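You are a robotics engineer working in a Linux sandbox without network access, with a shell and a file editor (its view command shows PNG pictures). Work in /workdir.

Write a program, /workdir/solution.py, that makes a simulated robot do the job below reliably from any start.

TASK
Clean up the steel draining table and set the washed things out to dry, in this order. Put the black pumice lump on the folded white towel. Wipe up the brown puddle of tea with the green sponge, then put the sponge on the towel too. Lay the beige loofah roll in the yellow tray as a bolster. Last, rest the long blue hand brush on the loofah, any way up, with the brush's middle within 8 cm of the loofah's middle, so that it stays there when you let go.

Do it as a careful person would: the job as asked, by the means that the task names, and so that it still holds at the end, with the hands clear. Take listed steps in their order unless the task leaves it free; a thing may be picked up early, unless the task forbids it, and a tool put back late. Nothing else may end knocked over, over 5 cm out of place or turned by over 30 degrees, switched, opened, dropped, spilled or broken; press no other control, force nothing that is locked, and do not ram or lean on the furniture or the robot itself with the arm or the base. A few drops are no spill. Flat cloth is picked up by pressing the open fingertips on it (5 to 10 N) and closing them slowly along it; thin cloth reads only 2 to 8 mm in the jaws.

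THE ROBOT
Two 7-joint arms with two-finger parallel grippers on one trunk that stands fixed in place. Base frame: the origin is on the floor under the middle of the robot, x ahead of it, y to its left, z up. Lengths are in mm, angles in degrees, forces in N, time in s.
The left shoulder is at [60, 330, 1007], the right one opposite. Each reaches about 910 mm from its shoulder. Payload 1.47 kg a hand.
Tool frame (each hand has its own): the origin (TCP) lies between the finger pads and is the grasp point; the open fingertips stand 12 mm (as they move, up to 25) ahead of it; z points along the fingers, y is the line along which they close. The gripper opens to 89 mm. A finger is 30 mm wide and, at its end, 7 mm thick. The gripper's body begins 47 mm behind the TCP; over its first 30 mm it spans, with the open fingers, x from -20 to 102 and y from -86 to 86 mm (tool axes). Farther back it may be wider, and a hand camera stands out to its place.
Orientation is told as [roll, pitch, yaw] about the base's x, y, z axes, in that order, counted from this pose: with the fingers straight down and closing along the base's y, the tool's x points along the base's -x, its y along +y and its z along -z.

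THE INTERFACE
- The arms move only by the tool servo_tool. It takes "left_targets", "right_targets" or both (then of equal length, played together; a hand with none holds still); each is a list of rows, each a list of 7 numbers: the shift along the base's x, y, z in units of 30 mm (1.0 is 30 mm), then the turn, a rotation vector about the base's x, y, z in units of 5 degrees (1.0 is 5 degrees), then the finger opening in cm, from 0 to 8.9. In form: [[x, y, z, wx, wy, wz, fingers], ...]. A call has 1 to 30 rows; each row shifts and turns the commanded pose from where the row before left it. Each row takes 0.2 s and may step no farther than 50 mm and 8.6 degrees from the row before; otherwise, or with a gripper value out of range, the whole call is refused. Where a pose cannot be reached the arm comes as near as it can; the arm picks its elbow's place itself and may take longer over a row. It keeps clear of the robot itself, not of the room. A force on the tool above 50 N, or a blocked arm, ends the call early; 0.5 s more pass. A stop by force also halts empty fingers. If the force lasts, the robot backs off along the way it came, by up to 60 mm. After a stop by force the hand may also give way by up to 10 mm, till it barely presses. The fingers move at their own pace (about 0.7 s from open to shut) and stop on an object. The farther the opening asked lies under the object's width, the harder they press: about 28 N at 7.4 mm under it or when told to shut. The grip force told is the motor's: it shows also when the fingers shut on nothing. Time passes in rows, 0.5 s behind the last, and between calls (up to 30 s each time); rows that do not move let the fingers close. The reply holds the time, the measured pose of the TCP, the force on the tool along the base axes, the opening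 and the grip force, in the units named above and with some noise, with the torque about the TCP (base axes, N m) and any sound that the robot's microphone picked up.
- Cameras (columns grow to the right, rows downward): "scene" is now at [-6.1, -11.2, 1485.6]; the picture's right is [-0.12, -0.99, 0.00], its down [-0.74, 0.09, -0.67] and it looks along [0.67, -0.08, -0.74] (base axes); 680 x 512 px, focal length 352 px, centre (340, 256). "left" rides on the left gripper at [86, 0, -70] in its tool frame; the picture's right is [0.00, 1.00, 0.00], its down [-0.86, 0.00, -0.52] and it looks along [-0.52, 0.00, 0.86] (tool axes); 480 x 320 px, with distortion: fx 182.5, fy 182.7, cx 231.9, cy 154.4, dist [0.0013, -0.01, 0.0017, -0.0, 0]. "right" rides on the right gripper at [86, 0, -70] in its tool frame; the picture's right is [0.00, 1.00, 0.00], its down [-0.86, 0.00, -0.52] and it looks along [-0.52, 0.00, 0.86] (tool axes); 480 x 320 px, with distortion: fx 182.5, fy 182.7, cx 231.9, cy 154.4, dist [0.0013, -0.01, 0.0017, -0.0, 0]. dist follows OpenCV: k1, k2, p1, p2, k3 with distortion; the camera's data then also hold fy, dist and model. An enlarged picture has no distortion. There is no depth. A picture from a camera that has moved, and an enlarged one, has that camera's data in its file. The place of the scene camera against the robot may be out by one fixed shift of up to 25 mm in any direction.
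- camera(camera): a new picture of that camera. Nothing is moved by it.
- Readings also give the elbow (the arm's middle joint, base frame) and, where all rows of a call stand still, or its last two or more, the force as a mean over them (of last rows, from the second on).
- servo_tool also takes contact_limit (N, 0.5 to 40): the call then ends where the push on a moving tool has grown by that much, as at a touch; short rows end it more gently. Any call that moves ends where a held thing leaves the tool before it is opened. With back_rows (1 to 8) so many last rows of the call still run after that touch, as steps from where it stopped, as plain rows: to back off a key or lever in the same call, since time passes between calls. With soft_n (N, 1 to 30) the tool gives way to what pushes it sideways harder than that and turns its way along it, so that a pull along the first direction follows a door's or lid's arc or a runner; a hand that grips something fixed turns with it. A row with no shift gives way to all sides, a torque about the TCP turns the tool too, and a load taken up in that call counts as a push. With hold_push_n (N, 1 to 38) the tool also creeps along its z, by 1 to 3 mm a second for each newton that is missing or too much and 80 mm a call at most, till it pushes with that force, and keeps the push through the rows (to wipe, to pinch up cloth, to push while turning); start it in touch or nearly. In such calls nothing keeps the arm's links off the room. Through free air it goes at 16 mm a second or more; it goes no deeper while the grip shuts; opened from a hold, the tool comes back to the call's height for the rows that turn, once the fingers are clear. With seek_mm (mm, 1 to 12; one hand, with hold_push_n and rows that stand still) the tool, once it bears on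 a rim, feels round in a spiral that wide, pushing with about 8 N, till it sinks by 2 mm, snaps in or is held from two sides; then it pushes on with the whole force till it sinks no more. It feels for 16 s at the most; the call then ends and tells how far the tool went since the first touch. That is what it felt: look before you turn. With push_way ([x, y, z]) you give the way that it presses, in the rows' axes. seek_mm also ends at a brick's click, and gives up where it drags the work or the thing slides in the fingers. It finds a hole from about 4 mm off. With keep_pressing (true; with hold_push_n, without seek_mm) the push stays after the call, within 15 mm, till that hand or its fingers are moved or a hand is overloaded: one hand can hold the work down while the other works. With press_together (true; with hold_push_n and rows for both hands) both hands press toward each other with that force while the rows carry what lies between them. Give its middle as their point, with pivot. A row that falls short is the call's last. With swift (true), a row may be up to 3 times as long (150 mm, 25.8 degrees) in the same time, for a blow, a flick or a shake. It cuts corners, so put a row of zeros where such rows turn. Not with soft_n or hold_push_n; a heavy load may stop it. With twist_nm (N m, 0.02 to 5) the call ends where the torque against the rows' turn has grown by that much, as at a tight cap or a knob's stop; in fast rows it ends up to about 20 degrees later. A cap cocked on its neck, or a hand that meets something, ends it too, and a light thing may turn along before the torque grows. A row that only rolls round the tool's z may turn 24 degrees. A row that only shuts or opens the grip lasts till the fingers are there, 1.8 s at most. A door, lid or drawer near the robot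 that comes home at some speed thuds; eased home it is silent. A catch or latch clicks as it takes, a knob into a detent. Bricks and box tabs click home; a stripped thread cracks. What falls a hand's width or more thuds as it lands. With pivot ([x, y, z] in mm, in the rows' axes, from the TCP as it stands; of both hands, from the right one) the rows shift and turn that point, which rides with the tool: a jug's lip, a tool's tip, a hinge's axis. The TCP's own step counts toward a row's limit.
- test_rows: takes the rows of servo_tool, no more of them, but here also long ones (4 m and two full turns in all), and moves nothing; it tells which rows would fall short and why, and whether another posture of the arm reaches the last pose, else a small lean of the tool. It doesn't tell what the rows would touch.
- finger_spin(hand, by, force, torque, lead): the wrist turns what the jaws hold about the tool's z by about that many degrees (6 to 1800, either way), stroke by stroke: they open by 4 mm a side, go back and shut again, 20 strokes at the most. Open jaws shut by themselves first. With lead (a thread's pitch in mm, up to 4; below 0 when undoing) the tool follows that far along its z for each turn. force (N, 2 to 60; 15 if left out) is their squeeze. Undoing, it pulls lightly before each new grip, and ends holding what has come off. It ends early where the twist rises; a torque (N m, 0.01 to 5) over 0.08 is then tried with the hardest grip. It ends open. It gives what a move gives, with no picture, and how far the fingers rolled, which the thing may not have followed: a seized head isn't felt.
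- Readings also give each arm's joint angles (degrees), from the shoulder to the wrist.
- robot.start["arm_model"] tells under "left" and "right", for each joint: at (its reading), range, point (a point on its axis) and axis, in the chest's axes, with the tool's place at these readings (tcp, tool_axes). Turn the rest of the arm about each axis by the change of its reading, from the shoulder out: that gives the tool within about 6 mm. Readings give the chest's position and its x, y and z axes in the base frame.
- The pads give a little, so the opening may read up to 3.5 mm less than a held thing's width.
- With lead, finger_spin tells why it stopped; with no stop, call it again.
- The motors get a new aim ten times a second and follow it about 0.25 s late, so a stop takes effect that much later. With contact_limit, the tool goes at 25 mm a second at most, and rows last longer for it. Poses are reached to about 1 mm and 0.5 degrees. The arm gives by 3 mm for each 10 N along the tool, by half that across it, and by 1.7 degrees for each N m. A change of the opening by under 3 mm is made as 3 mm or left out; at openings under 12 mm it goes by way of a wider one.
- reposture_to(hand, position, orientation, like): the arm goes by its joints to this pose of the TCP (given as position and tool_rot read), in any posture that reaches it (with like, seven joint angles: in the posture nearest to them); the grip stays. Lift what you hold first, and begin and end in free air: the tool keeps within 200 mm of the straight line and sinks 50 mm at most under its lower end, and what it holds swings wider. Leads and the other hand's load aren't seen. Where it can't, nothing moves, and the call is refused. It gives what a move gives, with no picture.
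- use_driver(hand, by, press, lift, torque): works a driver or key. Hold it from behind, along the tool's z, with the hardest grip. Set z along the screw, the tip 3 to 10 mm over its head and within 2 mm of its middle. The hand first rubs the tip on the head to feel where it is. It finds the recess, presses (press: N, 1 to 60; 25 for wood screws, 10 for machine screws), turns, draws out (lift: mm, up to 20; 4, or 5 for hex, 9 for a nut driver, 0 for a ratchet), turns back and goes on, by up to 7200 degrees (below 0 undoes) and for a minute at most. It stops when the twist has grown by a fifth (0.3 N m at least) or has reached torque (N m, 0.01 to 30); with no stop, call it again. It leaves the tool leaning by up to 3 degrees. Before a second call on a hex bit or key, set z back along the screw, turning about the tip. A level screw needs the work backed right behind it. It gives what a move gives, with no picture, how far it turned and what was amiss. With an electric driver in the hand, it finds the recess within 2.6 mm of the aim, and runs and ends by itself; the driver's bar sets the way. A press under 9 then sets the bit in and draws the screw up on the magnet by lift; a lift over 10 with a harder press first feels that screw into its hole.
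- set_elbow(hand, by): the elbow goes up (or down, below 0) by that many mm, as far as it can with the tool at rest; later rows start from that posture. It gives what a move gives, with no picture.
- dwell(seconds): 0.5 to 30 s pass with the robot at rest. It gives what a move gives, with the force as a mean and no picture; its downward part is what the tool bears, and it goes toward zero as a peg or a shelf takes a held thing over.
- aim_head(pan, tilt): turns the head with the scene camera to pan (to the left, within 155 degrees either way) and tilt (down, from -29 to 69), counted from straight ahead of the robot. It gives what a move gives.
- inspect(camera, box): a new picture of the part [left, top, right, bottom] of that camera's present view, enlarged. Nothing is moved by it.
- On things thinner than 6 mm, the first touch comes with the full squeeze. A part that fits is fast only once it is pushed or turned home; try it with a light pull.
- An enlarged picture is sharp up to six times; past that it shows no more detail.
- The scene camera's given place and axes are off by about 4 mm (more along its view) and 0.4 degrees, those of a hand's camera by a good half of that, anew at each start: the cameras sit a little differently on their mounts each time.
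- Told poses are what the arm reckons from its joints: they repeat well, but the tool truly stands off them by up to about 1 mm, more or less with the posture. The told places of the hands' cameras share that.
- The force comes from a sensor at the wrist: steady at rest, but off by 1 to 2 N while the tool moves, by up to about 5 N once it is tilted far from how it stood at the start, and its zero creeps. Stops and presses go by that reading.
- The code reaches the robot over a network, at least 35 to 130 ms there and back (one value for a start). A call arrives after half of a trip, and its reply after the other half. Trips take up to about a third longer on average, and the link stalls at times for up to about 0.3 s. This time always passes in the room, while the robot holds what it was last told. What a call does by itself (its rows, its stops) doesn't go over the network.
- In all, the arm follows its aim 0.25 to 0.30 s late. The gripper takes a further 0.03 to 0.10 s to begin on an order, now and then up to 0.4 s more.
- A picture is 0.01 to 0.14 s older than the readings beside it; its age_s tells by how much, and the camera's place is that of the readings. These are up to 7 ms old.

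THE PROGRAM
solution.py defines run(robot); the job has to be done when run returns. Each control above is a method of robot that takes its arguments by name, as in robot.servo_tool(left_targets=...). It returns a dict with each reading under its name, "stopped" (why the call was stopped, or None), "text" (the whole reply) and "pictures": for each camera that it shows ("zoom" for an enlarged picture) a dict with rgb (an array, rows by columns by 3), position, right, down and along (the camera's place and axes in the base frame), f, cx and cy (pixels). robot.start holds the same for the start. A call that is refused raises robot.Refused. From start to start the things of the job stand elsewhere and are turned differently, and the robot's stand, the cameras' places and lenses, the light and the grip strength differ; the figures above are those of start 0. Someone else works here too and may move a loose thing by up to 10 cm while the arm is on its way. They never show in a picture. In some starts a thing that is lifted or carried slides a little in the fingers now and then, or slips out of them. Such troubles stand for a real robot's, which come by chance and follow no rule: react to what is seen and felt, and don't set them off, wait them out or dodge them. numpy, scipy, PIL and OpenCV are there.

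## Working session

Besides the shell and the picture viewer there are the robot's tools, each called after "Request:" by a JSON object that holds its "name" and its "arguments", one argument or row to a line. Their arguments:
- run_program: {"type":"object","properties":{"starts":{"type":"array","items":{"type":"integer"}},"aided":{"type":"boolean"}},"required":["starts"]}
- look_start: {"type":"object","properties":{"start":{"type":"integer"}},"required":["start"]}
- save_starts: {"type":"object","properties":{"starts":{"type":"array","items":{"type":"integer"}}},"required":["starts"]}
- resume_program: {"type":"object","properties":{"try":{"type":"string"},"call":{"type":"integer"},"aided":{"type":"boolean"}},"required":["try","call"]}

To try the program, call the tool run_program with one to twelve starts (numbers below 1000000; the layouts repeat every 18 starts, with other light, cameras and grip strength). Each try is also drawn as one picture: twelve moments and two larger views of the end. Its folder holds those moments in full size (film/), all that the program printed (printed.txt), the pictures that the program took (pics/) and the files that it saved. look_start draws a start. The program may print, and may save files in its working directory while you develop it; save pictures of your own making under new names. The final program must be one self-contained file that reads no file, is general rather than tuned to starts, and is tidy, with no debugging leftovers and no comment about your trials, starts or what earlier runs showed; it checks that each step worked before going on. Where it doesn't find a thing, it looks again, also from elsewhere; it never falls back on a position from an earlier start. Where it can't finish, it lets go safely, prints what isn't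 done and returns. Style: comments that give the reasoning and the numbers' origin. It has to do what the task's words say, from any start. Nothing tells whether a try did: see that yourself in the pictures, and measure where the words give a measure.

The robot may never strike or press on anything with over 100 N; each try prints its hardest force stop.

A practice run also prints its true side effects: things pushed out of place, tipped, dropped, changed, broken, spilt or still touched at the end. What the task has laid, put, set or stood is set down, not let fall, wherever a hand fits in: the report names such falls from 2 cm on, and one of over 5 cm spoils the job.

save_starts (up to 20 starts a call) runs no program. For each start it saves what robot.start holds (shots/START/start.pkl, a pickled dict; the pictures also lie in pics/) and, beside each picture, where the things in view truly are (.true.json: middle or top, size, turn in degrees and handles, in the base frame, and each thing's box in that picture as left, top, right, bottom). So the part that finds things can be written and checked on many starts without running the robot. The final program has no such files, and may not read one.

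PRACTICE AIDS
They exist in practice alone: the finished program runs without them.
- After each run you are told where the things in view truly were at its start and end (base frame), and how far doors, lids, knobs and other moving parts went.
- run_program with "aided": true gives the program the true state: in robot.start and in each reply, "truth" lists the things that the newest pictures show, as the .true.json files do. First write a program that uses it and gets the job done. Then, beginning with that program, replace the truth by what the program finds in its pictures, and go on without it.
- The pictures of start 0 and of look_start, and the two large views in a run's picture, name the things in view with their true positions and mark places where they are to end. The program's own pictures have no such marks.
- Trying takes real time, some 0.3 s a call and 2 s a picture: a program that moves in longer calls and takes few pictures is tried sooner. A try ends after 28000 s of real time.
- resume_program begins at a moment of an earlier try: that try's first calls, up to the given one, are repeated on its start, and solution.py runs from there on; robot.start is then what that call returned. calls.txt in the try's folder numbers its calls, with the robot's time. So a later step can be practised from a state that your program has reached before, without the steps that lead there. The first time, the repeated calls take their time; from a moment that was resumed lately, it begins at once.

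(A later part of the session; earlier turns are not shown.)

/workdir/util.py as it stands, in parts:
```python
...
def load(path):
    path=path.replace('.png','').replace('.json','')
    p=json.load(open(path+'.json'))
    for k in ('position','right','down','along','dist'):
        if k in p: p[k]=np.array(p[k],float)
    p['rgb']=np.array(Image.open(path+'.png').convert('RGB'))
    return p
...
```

```bash
cd /workdir && ls && cat dev/lib0.py && cat util.py mont.py
```

```text
dev
mont.py
pics
runs
shots
solution.py
start0
util.py
v
import numpy as np
import cv2
from scipy.spatial.transform import Rotation

UP = np.array([0.0, 0.0, 1.0])
DOWN = np.diag([-1.0, 1.0, -1.0])
SHOULDER = {"left": np.array([60.0, 330.0, 1007.0]), "right": np.array([60.0, -330.0, 1007.0])}

def wrap(a, period=360.0):
    return (a + period / 2) % period - period / 2

def frame(position=(0, 0, 0), yaw=0.0, pitch=0.0, roll=0.0):
    T = np.eye(4)
    T[:3, :3] = Rotation.from_euler("xyz", [roll, pitch, yaw], degrees=True).as_matrix()
    T[:3, 3] = position
    return T
FLIP = frame(pitch=180)
def shifted(T, d):
    T = T.copy(); T[:3, 3] += d; return T

def lean_spin(T):
    z = T[:3, 2]
    axis = np.cross(-UP, z)
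    lean = axis / max(np.linalg.norm(axis), 1e-9) * np.arccos(np.clip(-z[2], -1, 1))
    upright = Rotation.from_rotvec(-lean).as_matrix() @ T[:3, :3] @ DOWN
    return lean, np.degrees(np.arctan2(upright[1, 0], upright[0, 0]))

def stretch_twist(hand, T):
    v = T[:3, :3].T @ (T[:3, 3] - 247 * T[:3, 2] - SHOULDER[hand])
    return np.hypot(v[2], np.hypot(v[0], v[1]) - 76), np.degrees(np.arctan2(v[1], v[0]))

class Bot:
    def __init__(self, robot):
        self.robot = robot; self.state = robot.start
        self.opening = {"left": 89.0, "right": 89.0}
    def pose(self, hand):
        r, p, y = self.state[hand + "_tool_rot"]
        return frame(self.state[hand + "_position"], y, p, r) @ FLIP
    def path(self, hand, goal, step=35.0, turn=7.0):
        start = self.pose(hand)
        (l0, s0), (l1, s1) = lean_spin(start), lean_spin(goal)
        t0, t1 = stretch_twist(hand, start)[1], stretch_twist(hand, goal)[1]
        q7 = self.state[hand + "_joint angles"][6] * (1 if hand == "left" else -1)
        t0 = q7 + wrap(t0 - q7)
        want = t1 - t0
        ds = want + wrap(s1 - s0 - want)
        dp = goal[:3, 3] - start[:3, 3]
        n = int(np.ceil(max(np.linalg.norm(dp) / step, (abs(ds) + np.degrees(np.linalg.norm(l1 - l0))) / turn, 0.5)))
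        w = np.ones(n)
        if n > 1: w = np.r_[0.3, 0.7, np.ones(n - 1), 0.7, 0.3]
        poses = [start]
        for k in np.cumsum(w) / w.sum():
            T = frame(start[:3, 3] + k * dp, s0 + k * ds) @ FLIP
            T[:3, :3] = Rotation.from_rotvec(l0 + k * (l1 - l0)).as_matrix() @ T[:3, :3]
            poses.append(T)
        return poses
    def rows(self, hand, poses):
        return [[*map(float, (b[:3, 3] - a[:3, 3]) / 30), *map(float, Rotation.from_matrix(b[:3, :3] @ a[:3, :3].T).as_rotvec(degrees=True) / 5), self.opening[hand] / 10] for a, b in zip(poses, poses[1:])]
    def play(self, hand, rows, **kw):
        for i in range(0, len(rows), 30):
            self.state = self.robot.servo_tool(**{hand + "_targets": rows[i:i + 30]}, **kw)
            if self.state["stopped"]:
                print('  STOP', self.state['stopped']); return self.state["stopped"]
    def move(self, hand, goal, step=35.0, turn=7.0, **kw):
        r = self.play(hand, self.rows(hand, self.path(hand, goal, step, turn)), **kw)
        T = self.pose(hand)
        print('move', hand, goal[:3,3].round(), 'err', (T[:3,3]-goal[:3,3]).round(1), np.degrees(Rotation.from_matrix(T[:3,:3]@goal[:3,:3].T).magnitude()).round(1), 'st', np.round(stretch_twist(hand, goal)), 'q', self.state[hand+'_joint angles'], 'F', self.state[hand+'_wrist_force'], 'open', self.state[hand+'_opening'], self.state[hand+'_grasp_force'])
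        return r
    def grip(self, hand, mm, n=2):
        self.opening[hand] = mm
        self.play(hand, [[0, 0, 0, 0, 0, 0, mm / 10]] * n)
        print('grip', hand, mm, self.state[hand+'_opening'], self.state[hand+'_grasp_force'], self.state[hand+'_wrist_force'])
    def weigh(self, hand):
        self.state = self.robot.dwell(seconds=1.0)
        print('weigh', self.state[hand+'_mean force'], self.state[hand+'_moment'])
def tool(p, heading, tilt=0.0):
    """camera toward heading; fingers lean toward heading by tilt"""
    return frame(p, heading + 180, tilt) @ FLIP
def truth(r, name):
    for t in r['truth']:
        if t['name'].startswith(name): return t
import json, numpy as np
from PIL import Image
def load(path):
    path=path.replace('.png','').replace('.json','')
    p=json.load(open(path+'.json'))
    for k in ('position','right','down','along','dist'):
        if k in p: p[k]=np.array(p[k],float)
    p['rgb']=np.array(Image.open(path+'.png').convert('RGB'))
    return p
def ray(p,u,v): return p['along']+p['right']*(u-p['cx'])/p['f']+p['down']*(v-p['cy'])/p.get('fy',p['f'])
def hit(p,u,v,z=860,ax=2):
    d=ray(p,u,v); return p['position']+d*(z-p['position'][ax])/d[ax]
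import cv2
def proj(p,X):
    d=np.asarray(X,float)-p['position']; z=d@p['along']
    return np.stack([p['cx']+p['f']*(d@p['right'])/z, p['cy']+p.get('fy',p['f'])*(d@p['down'])/z],-1)
def rect(p,z=860,x=(1150,0),y=(650,-1000),s=3.0):
    xs=np.arange(x[0],x[1],-s); ys=np.arange(y[0],y[1],-s)
    X,Y=np.meshgrid(xs,ys,indexing='ij'); uv=proj(p,np.stack([X,Y,np.full_like(X,z)],-1)).astype(np.float32)
    return cv2.remap(p['rgb'],uv[...,0]-.5,uv[...,1]-.5,cv2.INTER_LINEAR)
import sys
from PIL import Image, ImageDraw
def mont(files,out,cols=3,w=None,label=True):
    ims=[Image.open(f).convert('RGB') for f in files]
    W=w or max(i.width for i in ims)
    ims=[i.resize((W,int(i.height*W/i.width)),Image.LANCZOS) if i.width!=W else i for i in ims]
    H=max(i.height for i in ims)
    rows=(len(ims)+cols-1)//cols
    M=Image.new('RGB',(W*cols,H*rows))
    for k,i in enumerate(ims):
        if label: ImageDraw.Draw(i).text((3,3),'/'.join(files[k].split('/')[-3:]).replace('/pics','').replace('.png',''),fill=(255,255,0))
        M.paste(i,((k%cols)*W,(k//cols)*H))
    M.save(out)
if __name__=='__main__':
    mont(sys.argv[4:],sys.argv[1],int(sys.argv[2]),int(sys.argv[3]) or None)
```

```bash
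cd /workdir && cat dev/eh.py && cat dev/e16.py && cat dev/e17.py && ls runs dev && cat shots/0/pics/000_scene.true.json
```

```text
def obj(t,z=None):
    c=list(t.get('centre',t.get('top')))
    if z is not None: c[2]=z
    return frame(c,t['yaw'])
def short(r):
    return [(t['name'][:6],t.get('centre',t.get('top')),t.get('yaw'),t.get('tilt'),t.get('foot_top_z')) for t in r['truth'] if t['name'][:6] in('hand b','loofah','pocket')]
def avg(b,hand,n=25):
    F=[];M=[]
    for i in range(n):
        r=b.robot.dwell(seconds=0.5); F.append(r[hand+'_mean force']); M.append(r[hand+'_moment'])
    b.state=r
    return np.mean(F,0),np.mean(M,0)
def quiet(b):
    import io,contextlib
    return contextlib.redirect_stdout(io.StringIO())
def run(robot):
    b=Bot(robot); b.opening['right']=20
    f=lambda r:[[*map(int,x[1][:3]),int(x[2]),x[3]] for x in short(r) if x[0]!='pocket']
    G=frame((30,0,58),0,20)@FLIP
    H=frame((600,45,1070),180,0,-90)     # head to the robot, back to the right
    print(H[:3,:3].round(1))
    b.move('right',frame((640,-30,1010),180)@G)
    b.move('right',H@G)
    print(f(robot.camera(camera='scene')))
    G2=frame((72,0,33),0,0,180)@frame(pitch=20)@FLIP
    b.opening['left']=70
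    b.move('left',H@G2@frame((0,0,-90)))
    print(f(robot.camera(camera='left')))
    b.move('left',H@G2,step=10)
    robot.inspect(camera='scene',box=[200,110,400,260])
    b.grip('left',20)
    b.grip('right',70)
    print(f(robot.camera(camera='left')))
    b.move('right',H@G@frame((0,0,-80)),step=15)
    b.move('right',tool((330,-380,1080),-10))
    b.move('left',frame((600,120,1080),180,0,180)@G2)
    print(f(robot.camera(camera='left')))
    L=truth(robot.camera(camera='scene'),'loofah')
    Q=frame(L['centre'],L['yaw'])@frame((-35,0,30.5+62),0,0,180)
    b.move('left',shifted(Q@G2,(0,0,50)))
    print(f(robot.camera(camera='left')))
    b.move('left',shifted(Q@G2,(0,0,12)))
    b.move('left',shifted(Q@G2,(0,0,-8)),step=1.5,contact_limit=2)
    print(f(robot.camera(camera='left')))
    b.grip('left',56)
    print(f(robot.camera(camera='left')))
    b.move('left',b.pose('left')@frame((0,0,-80)),step=10)
    print(f(robot.camera(camera='left')))
def run(robot):
    b=Bot(robot)
    f=lambda r,n:[t for t in r['truth'] if t['name'].startswith(n)]
    with quiet(b):
        b.move('right',tool((330,-380,1080),-10)); b.move('left',tool((330,400,1080),10))
    robot.inspect(camera='scene',box=[230,200,430,330])
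    S=frame((500,-70,860),70-180+180)
    P=tool((500,-70,860+32),70)
    b.move('right',shifted(P,(0,0,100))); robot.camera(camera='right')
    b.move('right',P)
    for w in (60,54,48,42):
        b.grip('right',w,1)
    b.move('right',shifted(P,(0,0,40))); b.weigh('right'); print(f(robot.camera(camera='right'),'sponge'))
    Q=tool((497,-10,892),0)
    b.move('right',shifted(Q,(0,0,20))); b.weigh('right')
    for z in (0,-2,-4,-6,-8):
        b.move('right',shifted(Q,(0,0,z)))
    b.play('right',[[0,10/30,0,0,0,0,4.2]]*15,hold_push_n=6); print(b.state['text'])
    b.move('right',shifted(b.pose('right'),(0,0,50)))
    b.move('right',tool((500,-150,1000),0)); r=robot.camera(camera='right'); print(r['truth'])
    robot.inspect(camera='scene',box=[230,200,430,330])
    print(robot.test_rows(right_targets=[[20,0,0,0,0,0,4.2]]))
dev:
e1.py
e10.py
e11.py
e12.py
e13.py
e14.py
e15.py
e16.py
e17.py
e2.py
e3.py
e4.py
e5.py
e6.py
e7.py
e8.py
e9.py
eh.py
lib0.py

runs:
002_start0
003_start1
004_start16
004_start7
005_start13
006_start13
007_start13
008_start13
009_start13
010_start13
011_start13
012_start13
013_start13
014_start13
015_start13
016_start13
017_start13
018_start13
019_start13
020_start13
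021_start13
022_start13
023_start13
024_start13
025_start13
026_start13
027_start13
028_start13
029_start13
{"time_s": 0.0, "things": [{"name": "pumice lump", "centre": [646.0, 326.0, 874.0], "size": [40.0, 40.0, 28.0], "yaw": 147.0, "tilt": 0, "foot_top_z": [860.0, 888.0], "box": [161, 226, 184, 249]}, {"name": "folded hand towel", "centre": [666.0, -302.0, 887.0], "size": [238.0, 176.0, 55.0], "yaw": -88.0, "tilt": 0, "foot_top_z": [850.0, 923.0], "box": [372, 183, 457, 239]}, {"name": "sponge", "centre": [500.0, -120.0, 876.0], "corners": [[514.0, -179.0, 874.0], [548.0, -84.0, 878.0], [486.0, -62.0, 878.0], [452.0, -156.0, 878.0]], "top_z": 892.0, "box": [338, 247, 390, 284]}, {"name": "loofah", "centre": [719.0, 180.0, 891.0], "size": [151.0, 61.0, 61.0], "yaw": 180.0, "tilt": 0, "foot_top_z": [860.0, 921.0], "box": [220, 181, 247, 235]}, {"name": "pocket finds tray inside", "top": [735.0, 31.0, 864.0], "size": [176.0, 116.0], "yaw": -20.0}, {"name": "hand brush", "centre": [830.0, -120.0, 899.0], "size": [284.0, 36.0, 78.0], "yaw": 180.0, "tilt": 0, "foot_top_z": [860.0, 938.0], "handles": [[914.0, -120.0, 923.0]], "box": [337, 136, 358, 201]}]}
```

```bash
cd /workdir && python mont.py v/a.png 3 660 shots/{0,1,2,3,4,5,6,7,8}/pics/000_scene.png && python mont.py v/b.png 3 660 shots/{9,10,11,12,13,14,15,16,17}/pics/000_scene.png && python - <<'E'
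import json
for s in range(18):
    t=json.load(open(f'shots/{s}/pics/000_scene.true.json'))['things']
    print(s,[(x['name'][:6],[int(v) for v in x.get('centre',x.get('top'))[:2]],x.get('yaw')) for x in t])
E
```

```text
0 [('pumice', [646, 326], 147.0), ('folded', [666, -302], -88.0), ('sponge', [500, -120], None), ('loofah', [719, 180], 180.0), ('pocket', [735, 31], -20.0), ('hand b', [830, -120], 180.0)]
1 [('pumice', [438, 420], -67.0), ('folded', [570, -200], 180.0), ('sponge', [500, -20], None), ('loofah', [638, 357], 65.0), ('pocket', [689, 123], -96.0), ('hand b', [852, -144], -116.0), ('dosing', [516, 350], 180.0), ('pocket', [689, 123], -96.0), ('sensor', [802, 330], None)]
2 [('pumice', [560, 173], 102.0), ('folded', [741, -306], -21.0), ('sponge', [500, -120], None), ('loofah', [685, 183], 175.0), ('pocket', [713, 18], -5.0), ('hand b', [788, -129], 1.0), ('dosing', [563, 250], 180.0)]
3 [('pumice', [479, 217], -128.0), ('folded', [789, -249], -109.0), ('sponge', [500, -70], None), ('loofah', [683, 186], -1.0), ('pocket', [663, 52], 5.0), ('hand b', [824, -70], 180.0), ('dosing', [559, 300], 180.0), ('pocket', [663, 52], 5.0)]
4 [('pumice', [558, 207], 62.0), ('folded', [643, -240], 7.0), ('sponge', [550, -70], None), ('loofah', [720, 241], 81.0), ('pocket', [747, 50], -4.0), ('hand b', [804, -82], 8.0), ('dosing', [599, 300], 180.0)]
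5 [('pumice', [560, 232], -18.0), ('folded', [611, -250], 180.0), ('sponge', [500, -70], None), ('loofah', [711, 230], 180.0), ('pocket', [736, 67], 1.0), ('hand b', [831, -101], -172.0), ('dosing', [557, 300], 180.0)]
6 [('pumice', [593, 107], 120.0), ('folded', [687, -247], -172.0), ('sponge', [500, -70], None), ('loofah', [681, 296], 72.0), ('pocket', [712, 80], -90.0), ('hand b', [754, -92], 6.0), ('dosing', [568, 300], 180.0), ('pocket', [712, 80], -90.0)]
7 [('pumice', [500, 266], 157.0), ('folded', [571, -208], -2.0), ('sponge', [550, -20], None), ('loofah', [690, 381], 93.0), ('pocket', [729, 151], 40.0), ('hand b', [854, -20], 180.0), ('dosing', [589, 350], 180.0)]
8 [('pumice', [554, 175], 89.0), ('folded', [612, -250], 180.0), ('sponge', [500, -70], None), ('loofah', [654, 328], 79.0), ('pocket', [678, 52], -12.0), ('hand b', [778, -113], 179.0), ('dosing', [558, 300], 180.0)]
9 [('pumice', [547, 166], -37.0), ('folded', [643, -270], -164.0), ('sponge', [500, -70], None), ('loofah', [699, 258], -73.0), ('pocket', [709, 50], 180.0), ('hand b', [814, -70], 180.0), ('dosing', [549, 300], 180.0)]
10 [('pumice', [569, -54], 132.0), ('folded', [243, -549], -130.0), ('sponge', [340, -368], None), ('loofah', [713, -245], 11.0), ('pocket', [538, -354], -141.0), ('hand b', [497, -713], 90.0), ('pocket', [538, -354], -141.0), ('laundr', [689, -562], -135.0), ('dosing', [640, -145], 135.0)]
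11 [('pumice', [479, 115], 56.0), ('folded', [645, -307], 166.0), ('sponge', [500, -120], None), ('loofah', [646, 272], 85.0), ('pocket', [667, 55], -167.0), ('hand b', [820, -120], 180.0), ('dosing', [555, 250], 180.0), ('pocket', [667, 55], -167.0)]
12 [('pumice', [444, 264], 44.0), ('folded', [677, -280], -89.0), ('sponge', [500, -120], None), ('loofah', [655, 255], 74.0), ('pocket', [706, 22], -10.0), ('hand b', [806, -120], 180.0), ('dosing', [541, 250], 180.0)]
13 [('pumice', [444, 289], -61.0), ('folded', [570, -250], 180.0), ('sponge', [500, -70], None), ('loofah', [664, 321], 77.0), ('pocket', [660, 80], -90.0), ('hand b', [781, -70], 180.0), ('dosing', [516, 300], 180.0), ('pocket', [660, 80], -90.0)]
14 [('pumice', [470, 243], -74.0), ('folded', [714, -242], 1.0), ('sponge', [500, -70], None), ('loofah', [711, 230], 180.0), ('pocket', [701, 80], -90.0), ('hand b', [777, -93], -9.0), ('dosing', [557, 300], 180.0), ('pocket', [701, 80], -90.0)]
15 [('pumice', [462, 276], -136.0), ('folded', [716, -231], 177.0), ('sponge', [500, -70], None), ('loofah', [696, 230], 180.0), ('pocket', [705, 112], 179.0), ('hand b', [807, -70], 180.0), ('dosing', [542, 300], 180.0)]
16 [('pumice', [516, 121], -173.0), ('folded', [702, -298], -180.0), ('sponge', [550, -120], None), ('loofah', [762, 180], 180.0), ('pocket', [721, 12], -178.0), ('hand b', [873, -120], 180.0), ('dosing', [608, 250], 180.0)]
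17 [('pumice', [544, 224], -15.0), ('folded', [584, -192], -9.0), ('sponge', [500, -20], None), ('loofah', [674, 338], 118.0), ('pocket', [678, 130], -90.0), ('hand b', [799, -20], 180.0), ('dosing', [534, 350], 180.0)]
```

View /workdir/v/a.png

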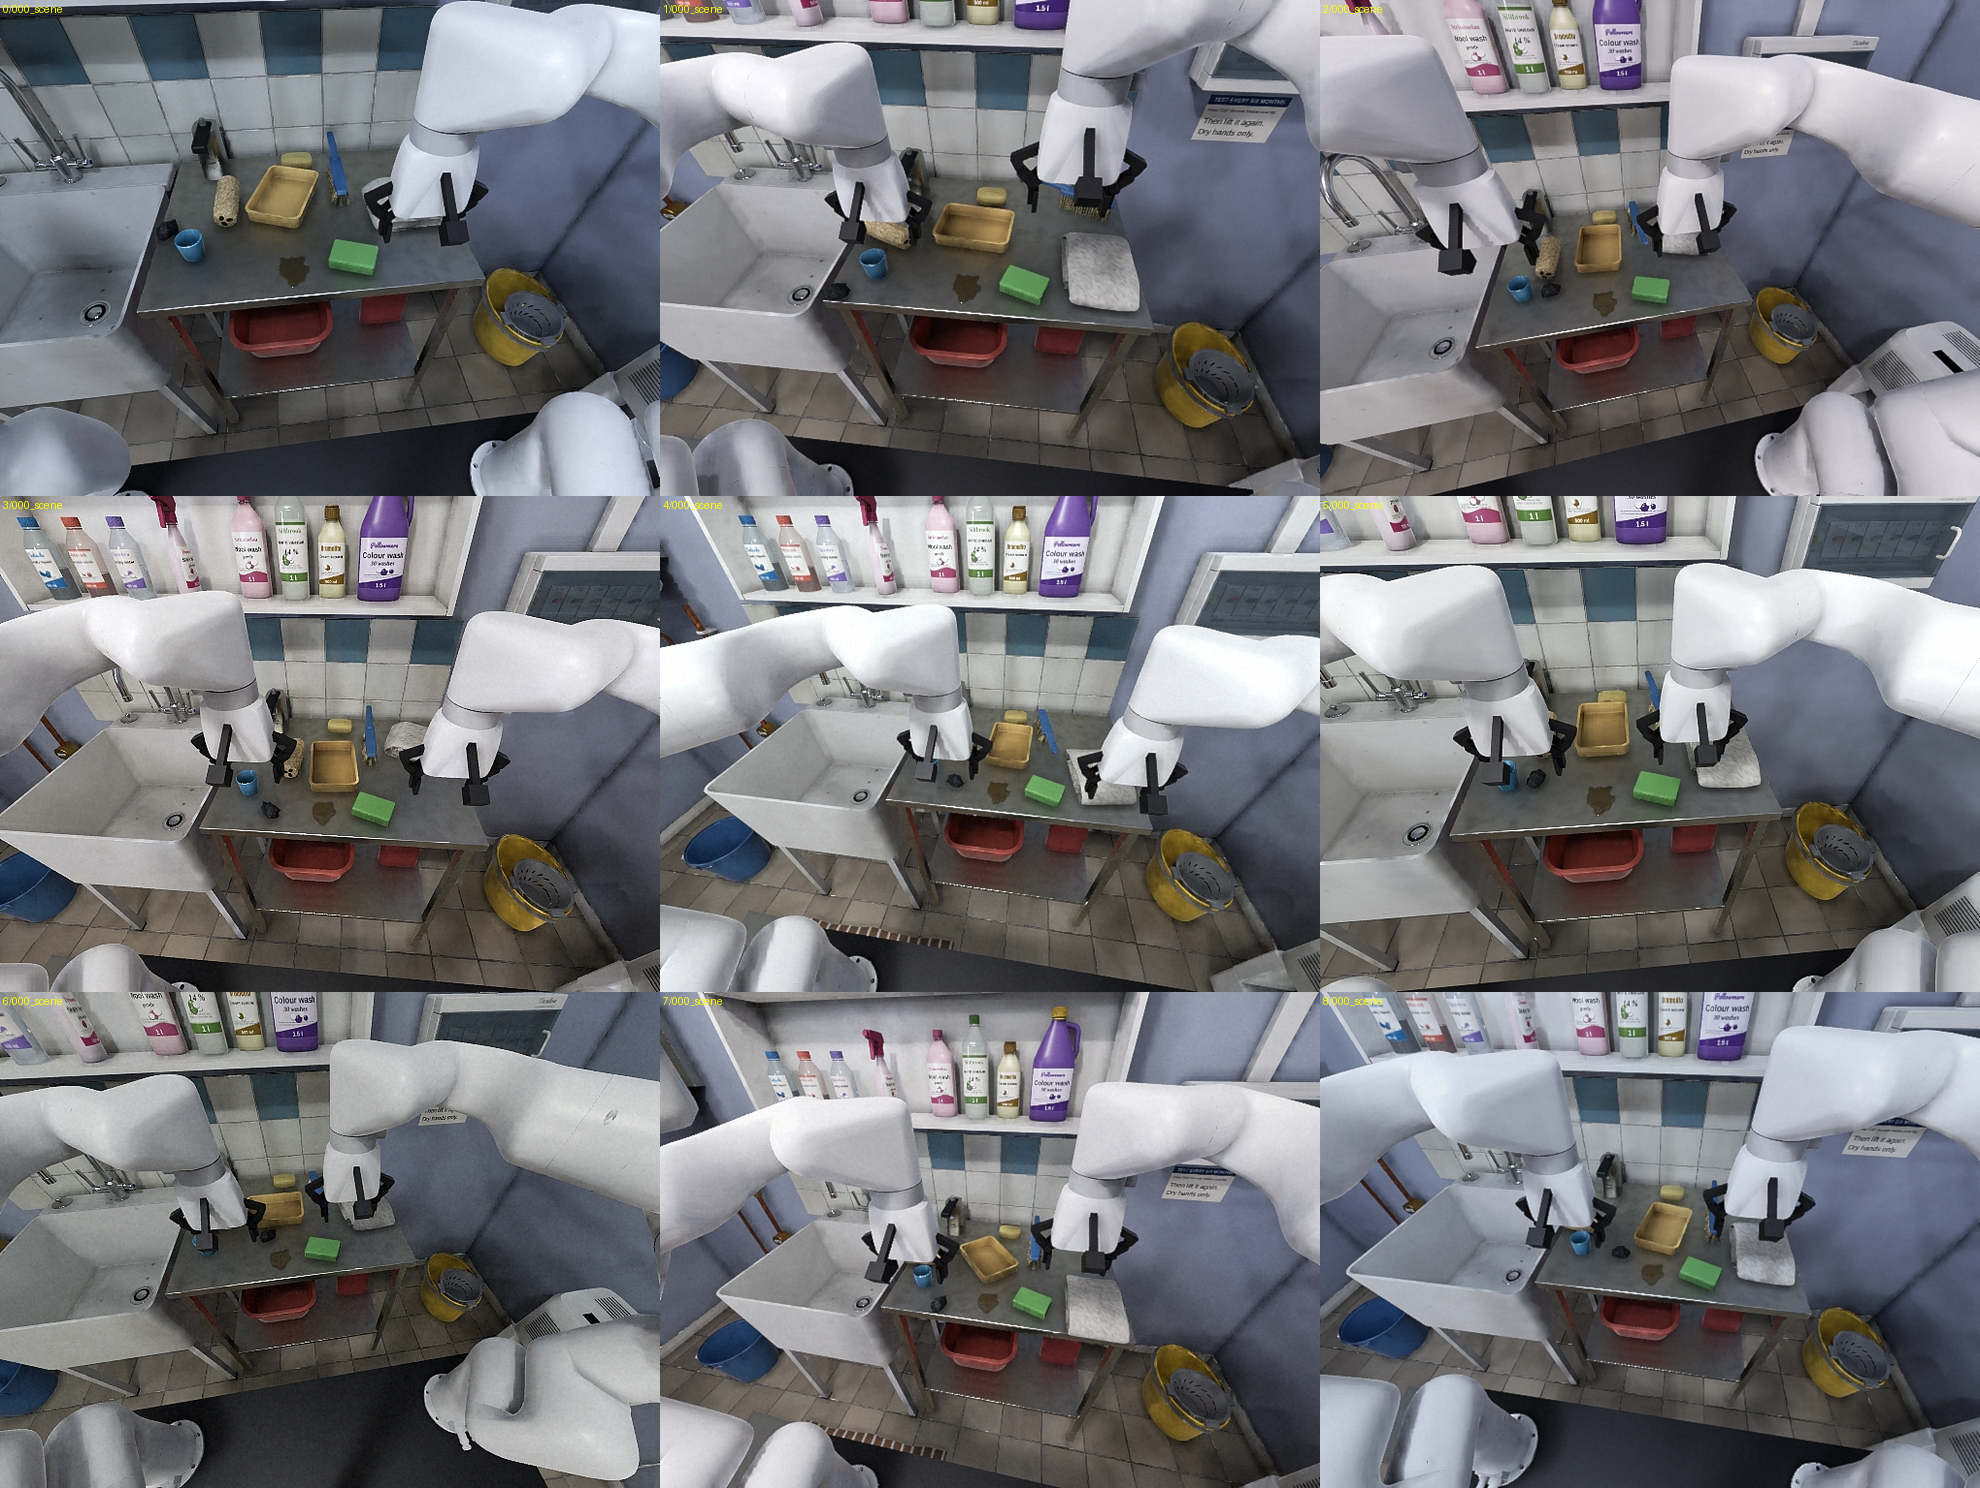

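View /workdir/v/b.png

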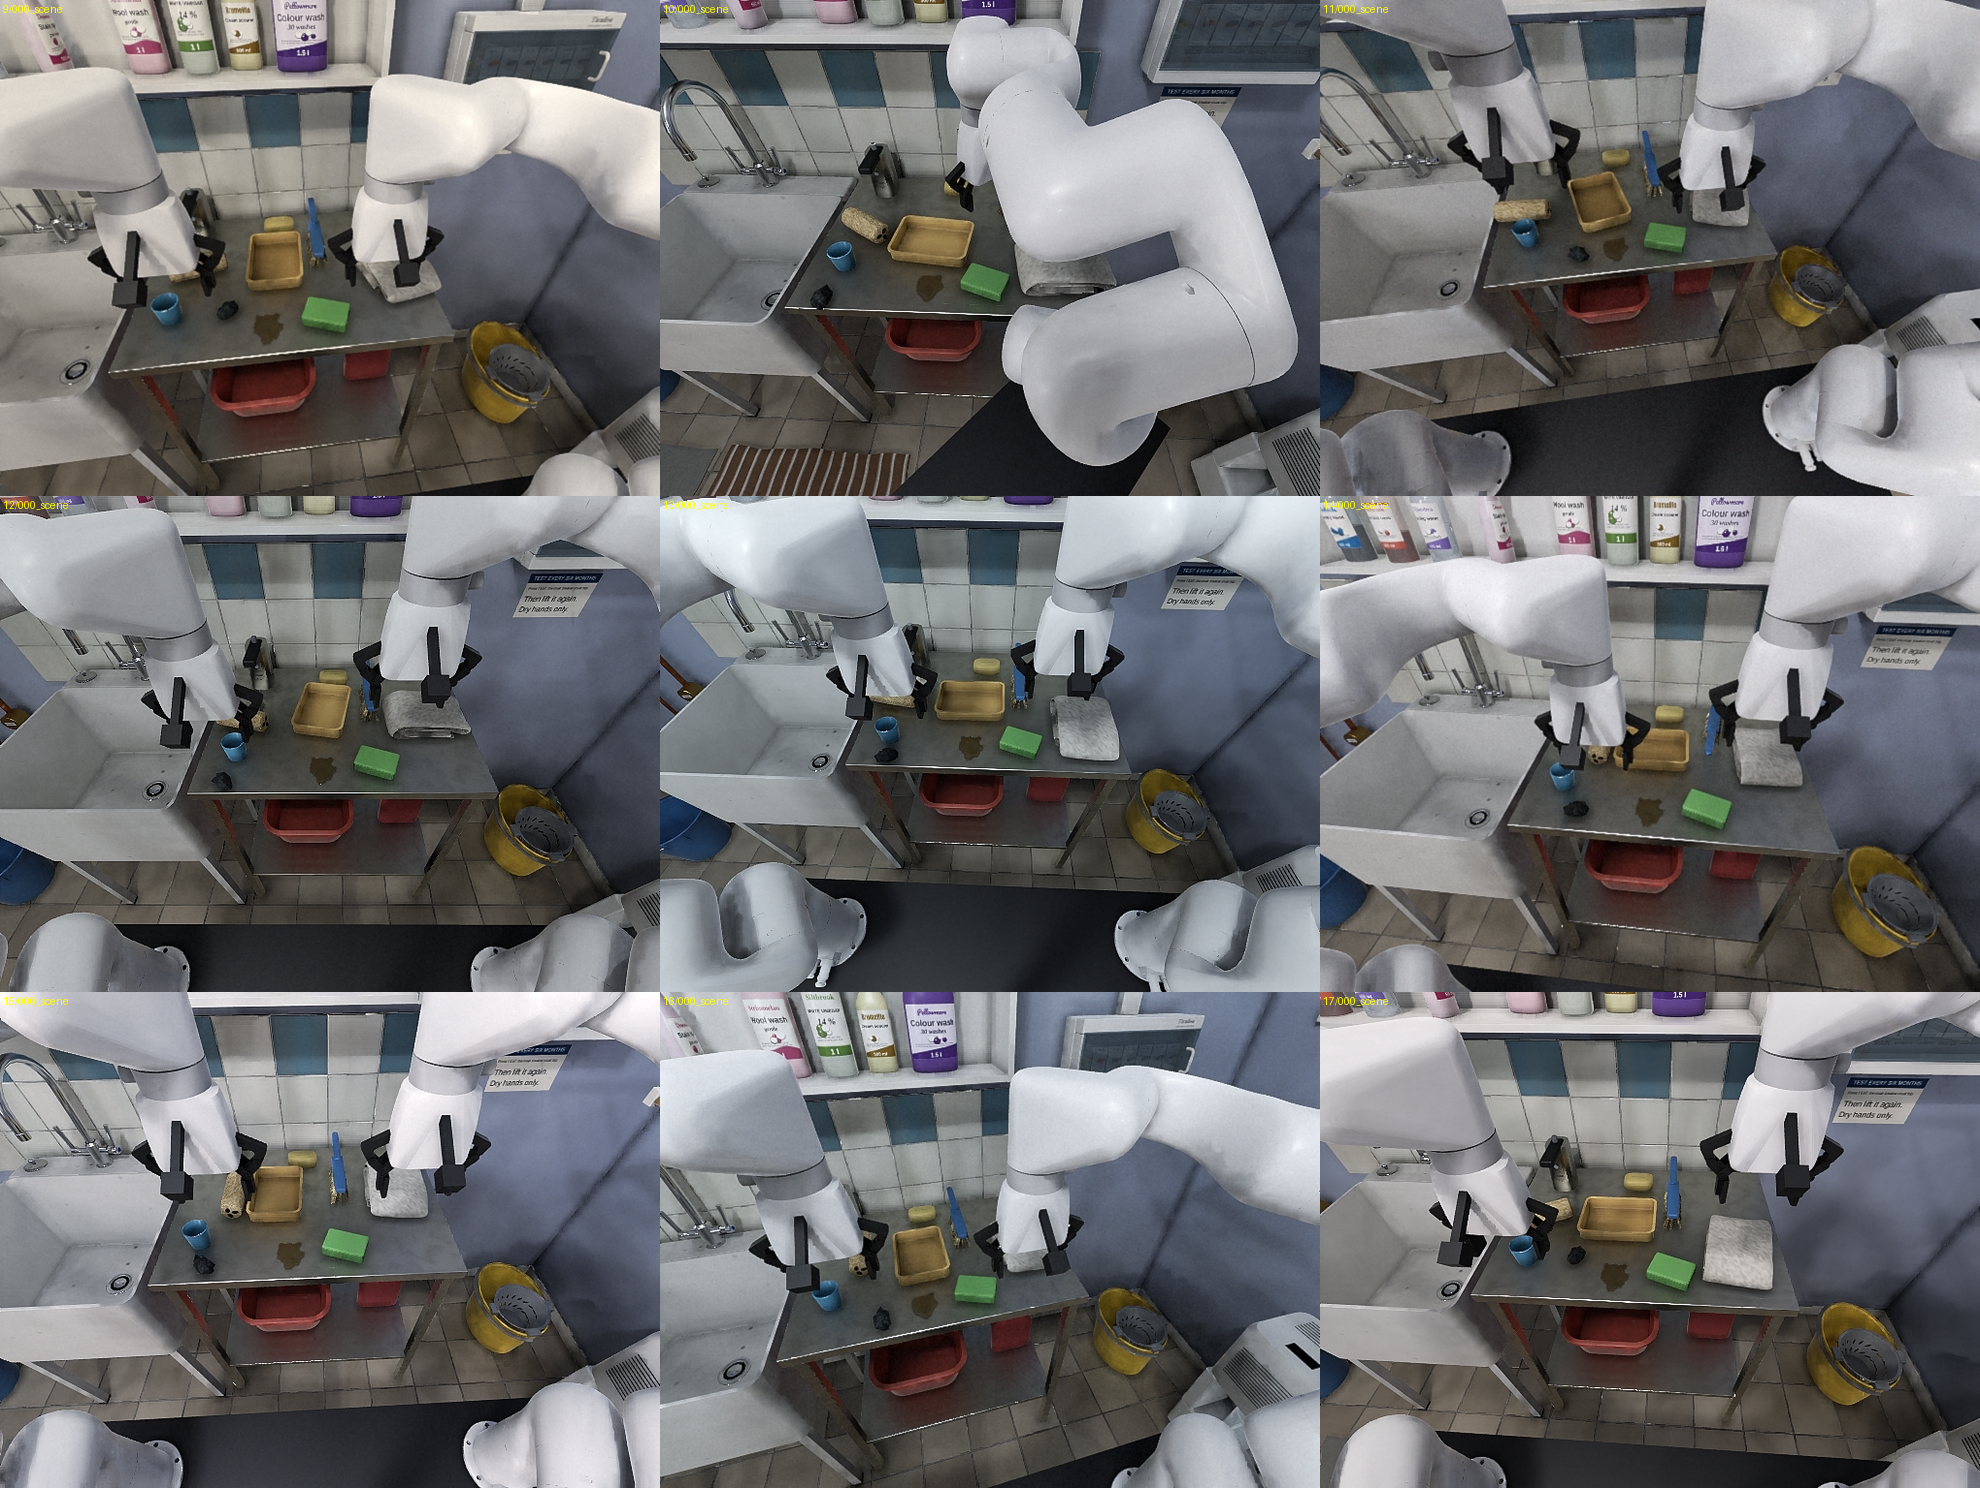

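```bash
cd /workdir && python mont.py v/a.png 4 480 shots/{0,1,2,3,4,5,10,16}/pics/000_{left,right}.png; ls runs/029_start13/pics runs/028_start13/pics runs/003_start1/pics runs/002_start0/pics; cat runs/029_start13/calls.txt; python - <<'E'
import pickle
s=pickle.load(open('shots/10/start.pkl','rb'))
for k,v in s.items():
    if k!='pictures': print(k,v)
print({k:(v if k!='rgb' else v.shape) for k,v in s['pictures']['left'].items()})
E
```

```text
runs/002_start0/pics:
000_left.json
000_left.png
000_right.json
000_right.png
000_scene.json
000_scene.png
002_scene.json
002_scene.png
003_zoom.json
003_zoom.png
004_zoom.json
004_zoom.png
005_zoom.json
005_zoom.png
006_zoom.json
006_zoom.png
007_zoom.json
007_zoom.png
008_zoom.json
008_zoom.png
009_zoom.json
009_zoom.png

runs/003_start1/pics:
000_left.json
000_left.png
000_right.json
000_right.png
000_scene.json
000_scene.png
007_scene.json
007_scene.png
008_scene.json
008_scene.png
009_zoom.json
009_zoom.png
010_zoom.json
010_zoom.png
012_right.json
012_right.png
013_zoom.json
013_zoom.png
016_right.json
016_right.png
017_zoom.json
017_zoom.png
021_left.json
021_left.png
022_right.json
022_right.png
023_scene.json
023_scene.png
025_left.json
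025_left.png

runs/028_start13/pics:
052_right.json
052_right.png
056_scene.json
056_scene.png
058_left.json
058_left.png
061_zoom.json
061_zoom.png
064_left.json
064_left.png
070_left.json
070_left.png
071_scene.json
071_scene.png
074_left.json
074_left.png
077_left.json
077_left.png
080_left.json
080_left.png
082_left.json
082_left.png

runs/029_start13/pics:
000_left.json
000_left.png
000_right.json
000_right.png
000_scene.json
000_scene.png
007_zoom.json
007_zoom.png
010_right.json
010_right.png
020_right.json
020_right.png
033_right.json
033_right.png
034_zoom.json
034_zoom.png
1 6.6 s servo_tool
2 7.5 s servo_tool
3 14.1 s servo_tool
4 15.0 s servo_tool
5 15.1 s inspect
6 19.2 s servo_tool
7 19.3 s camera
8 21.2 s servo_tool
9 22.6 s servo_tool
10 24.3 s servo_tool
11 26.1 s servo_tool
12 27.2 s servo_tool
13 28.8 s servo_tool
14 30.5 s dwell
15 30.6 s camera
16 34.0 s servo_tool
17 35.7 s dwell
18 36.5 s servo_tool
19 37.4 s servo_tool
20 38.8 s servo_tool
21 39.6 s servo_tool
22 40.5 s servo_tool
23 44.2 s servo_tool
24 45.8 s servo_tool
25 49.0 s servo_tool
26 49.1 s camera
27 49.3 s inspect
28 49.4 s test_rows
stopped None
text time_s: 0.0
left_position: [344.1, 402.6, 1141.5]
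left_tool_rot: [0.0, 0.1, -0.1]
left_wrist_force: [0.0, 0.0, 0.0]
left_moment: [0.0, 0.0, 0.0]
left_opening: 88.9
left_grasp_force: 0.0
left_joint angles: [66.6, -57.0, -38.1, 114.8, -33.8, 111.8, -150.6]
left_elbow: [1.1, 547.9, 1201.1]
right_position: [361.2, -394.2, 1113.4]
right_tool_rot: [0.0, 0.0, 0.0]
right_wrist_force: [0.0, 0.0, 0.0]
right_moment: [0.0, 0.0, 0.0]
right_opening: 88.9
right_grasp_force: 0.0
right_joint angles: [-55.6, -38.4, 28.1, 121.3, 17.1, 93.5, 148.2]
right_elbow: [-2.0, -195.9, 1264.9]
chest position: [-0.1, -0.1, 1006.8]
chest axes: [[1.0, 0.0, 0.0], [0.0, 1.0, 0.0], [0.0, 0.0, 1.0]]
head pan, tilt: [-42.4, 45.8]
time_s 0.0
left_position [344.1, 402.6, 1141.5]
left_tool_rot [0.0, 0.1, -0.1]
left_wrist_force [0.0, 0.0, 0.0]
left_moment [0.0, 0.0, 0.0]
left_opening 88.9
left_grasp_force 0.0
left_joint angles [66.6, -57.0, -38.1, 114.8, -33.8, 111.8, -150.6]
left_elbow [1.1, 547.9, 1201.1]
right_position [361.2, -394.2, 1113.4]
right_tool_rot [0.0, 0.0, 0.0]
right_wrist_force [0.0, 0.0, 0.0]
right_moment [0.0, 0.0, 0.0]
right_opening 88.9
right_grasp_force 0.0
right_joint angles [-55.6, -38.4, 28.1, 121.3, 17.1, 93.5, 148.2]
right_elbow [-2.0, -195.9, 1264.9]
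chest position [-0.1, -0.1, 1006.8]
chest axes [[1.0, 0.0, 0.0], [0.0, 1.0, 0.0], [0.0, 0.0, 1.0]]
head pan, tilt [-42.4, 45.8]
arm_model {'left': {'at': [66.62, -56.95, -38.08, 114.78, -33.78, 111.8, -150.56], 'range': [[-175.0, 175.0], [-116.0, 118.0], [-175.0, 175.0], [-3.0, 181.0], [-175.0, 175.0], [-95.0, 178.0], [-175.0, 175.0]], 'point': [[60.0, 330.0, 0.0], [60.0, 330.0, 0.0], [-37.5, 555.4, 159.8], [1.2, 547.6, 194.4], [278.5, 440.0, 381.1], [278.5, 440.0, 381.1], [344.5, 402.5, 284.1]], 'axis': [[0.0, 0.0, -1.0], [0.9179, 0.3969, 0.0], [0.3326, -0.7694, -0.5454], [0.5891, 0.6211, -0.5169], [-0.808, 0.458, -0.3705], [0.4933, 0.8699, -0.0006], [0.0011, 0.0001, 1.0]], 'slides': [False, False, False, False, False, False, False], 'tcp': [344.3, 402.5, 134.3], 'tool_axes': [[-1.0, 0.002, 0.0011], [0.002, 1.0, -0.0001], [-0.0011, -0.0001, -1.0]]}, 'right': {'at': [-55.56, -38.44, 28.12, 121.33, 17.06, 93.48, 148.23], 'range': [[-175.0, 175.0], [-116.0, 118.0], [-175.0, 175.0], [-3.0, 181.0], [-175.0, 175.0], [-95.0, 178.0], [-175.0, 175.0]], 'point': [[60.0, -330.0, 0.0], [60.0, -330.0, 0.0], [-43.0, -179.8, 229.5], [-2.1, -195.7, 258.3], [296.7, -353.9, 353.2], [296.7, -353.9, 353.2], [361.3, -394.0, 256.2]], 'axis': [[0.0, 0.0, 1.0], [0.8247, 0.5655, 0.0], [-0.3516, 0.5127, 0.7832], [0.5186, 0.8032, -0.293], [0.8486, -0.5255, 0.0612], [0.5265, 0.8502, -0.0002], [0.0003, -0.0005, -1.0]], 'slides': [False, False, False, False, False, False, False], 'tcp': [361.4, -394.1, 106.4], 'tool_axes': [[-1.0, 0.0, -0.0003], [0.0, 1.0, -0.0005], [0.0003, -0.0005, -1.0]]}}
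{'position': array([ 258.9,  401. , 1210.9]), 'right': array([6.e-04, 1.e+00, 3.e-04]), 'down': array([ 8.568e-01, -7.000e-04,  5.157e-01]), 'along': array([ 5.157e-01, -1.000e-04, -8.568e-01]), 'f': 182.5, 'cx': 231.9, 'cy': 154.4, 'fy': 182.7, 'dist': array([ 0.0013, -0.01  ,  0.0017, -0.    ,  0.    ]), 'model': 'radial', 'age_s': 0.027, 'rgb': (320, 480, 3)}
```

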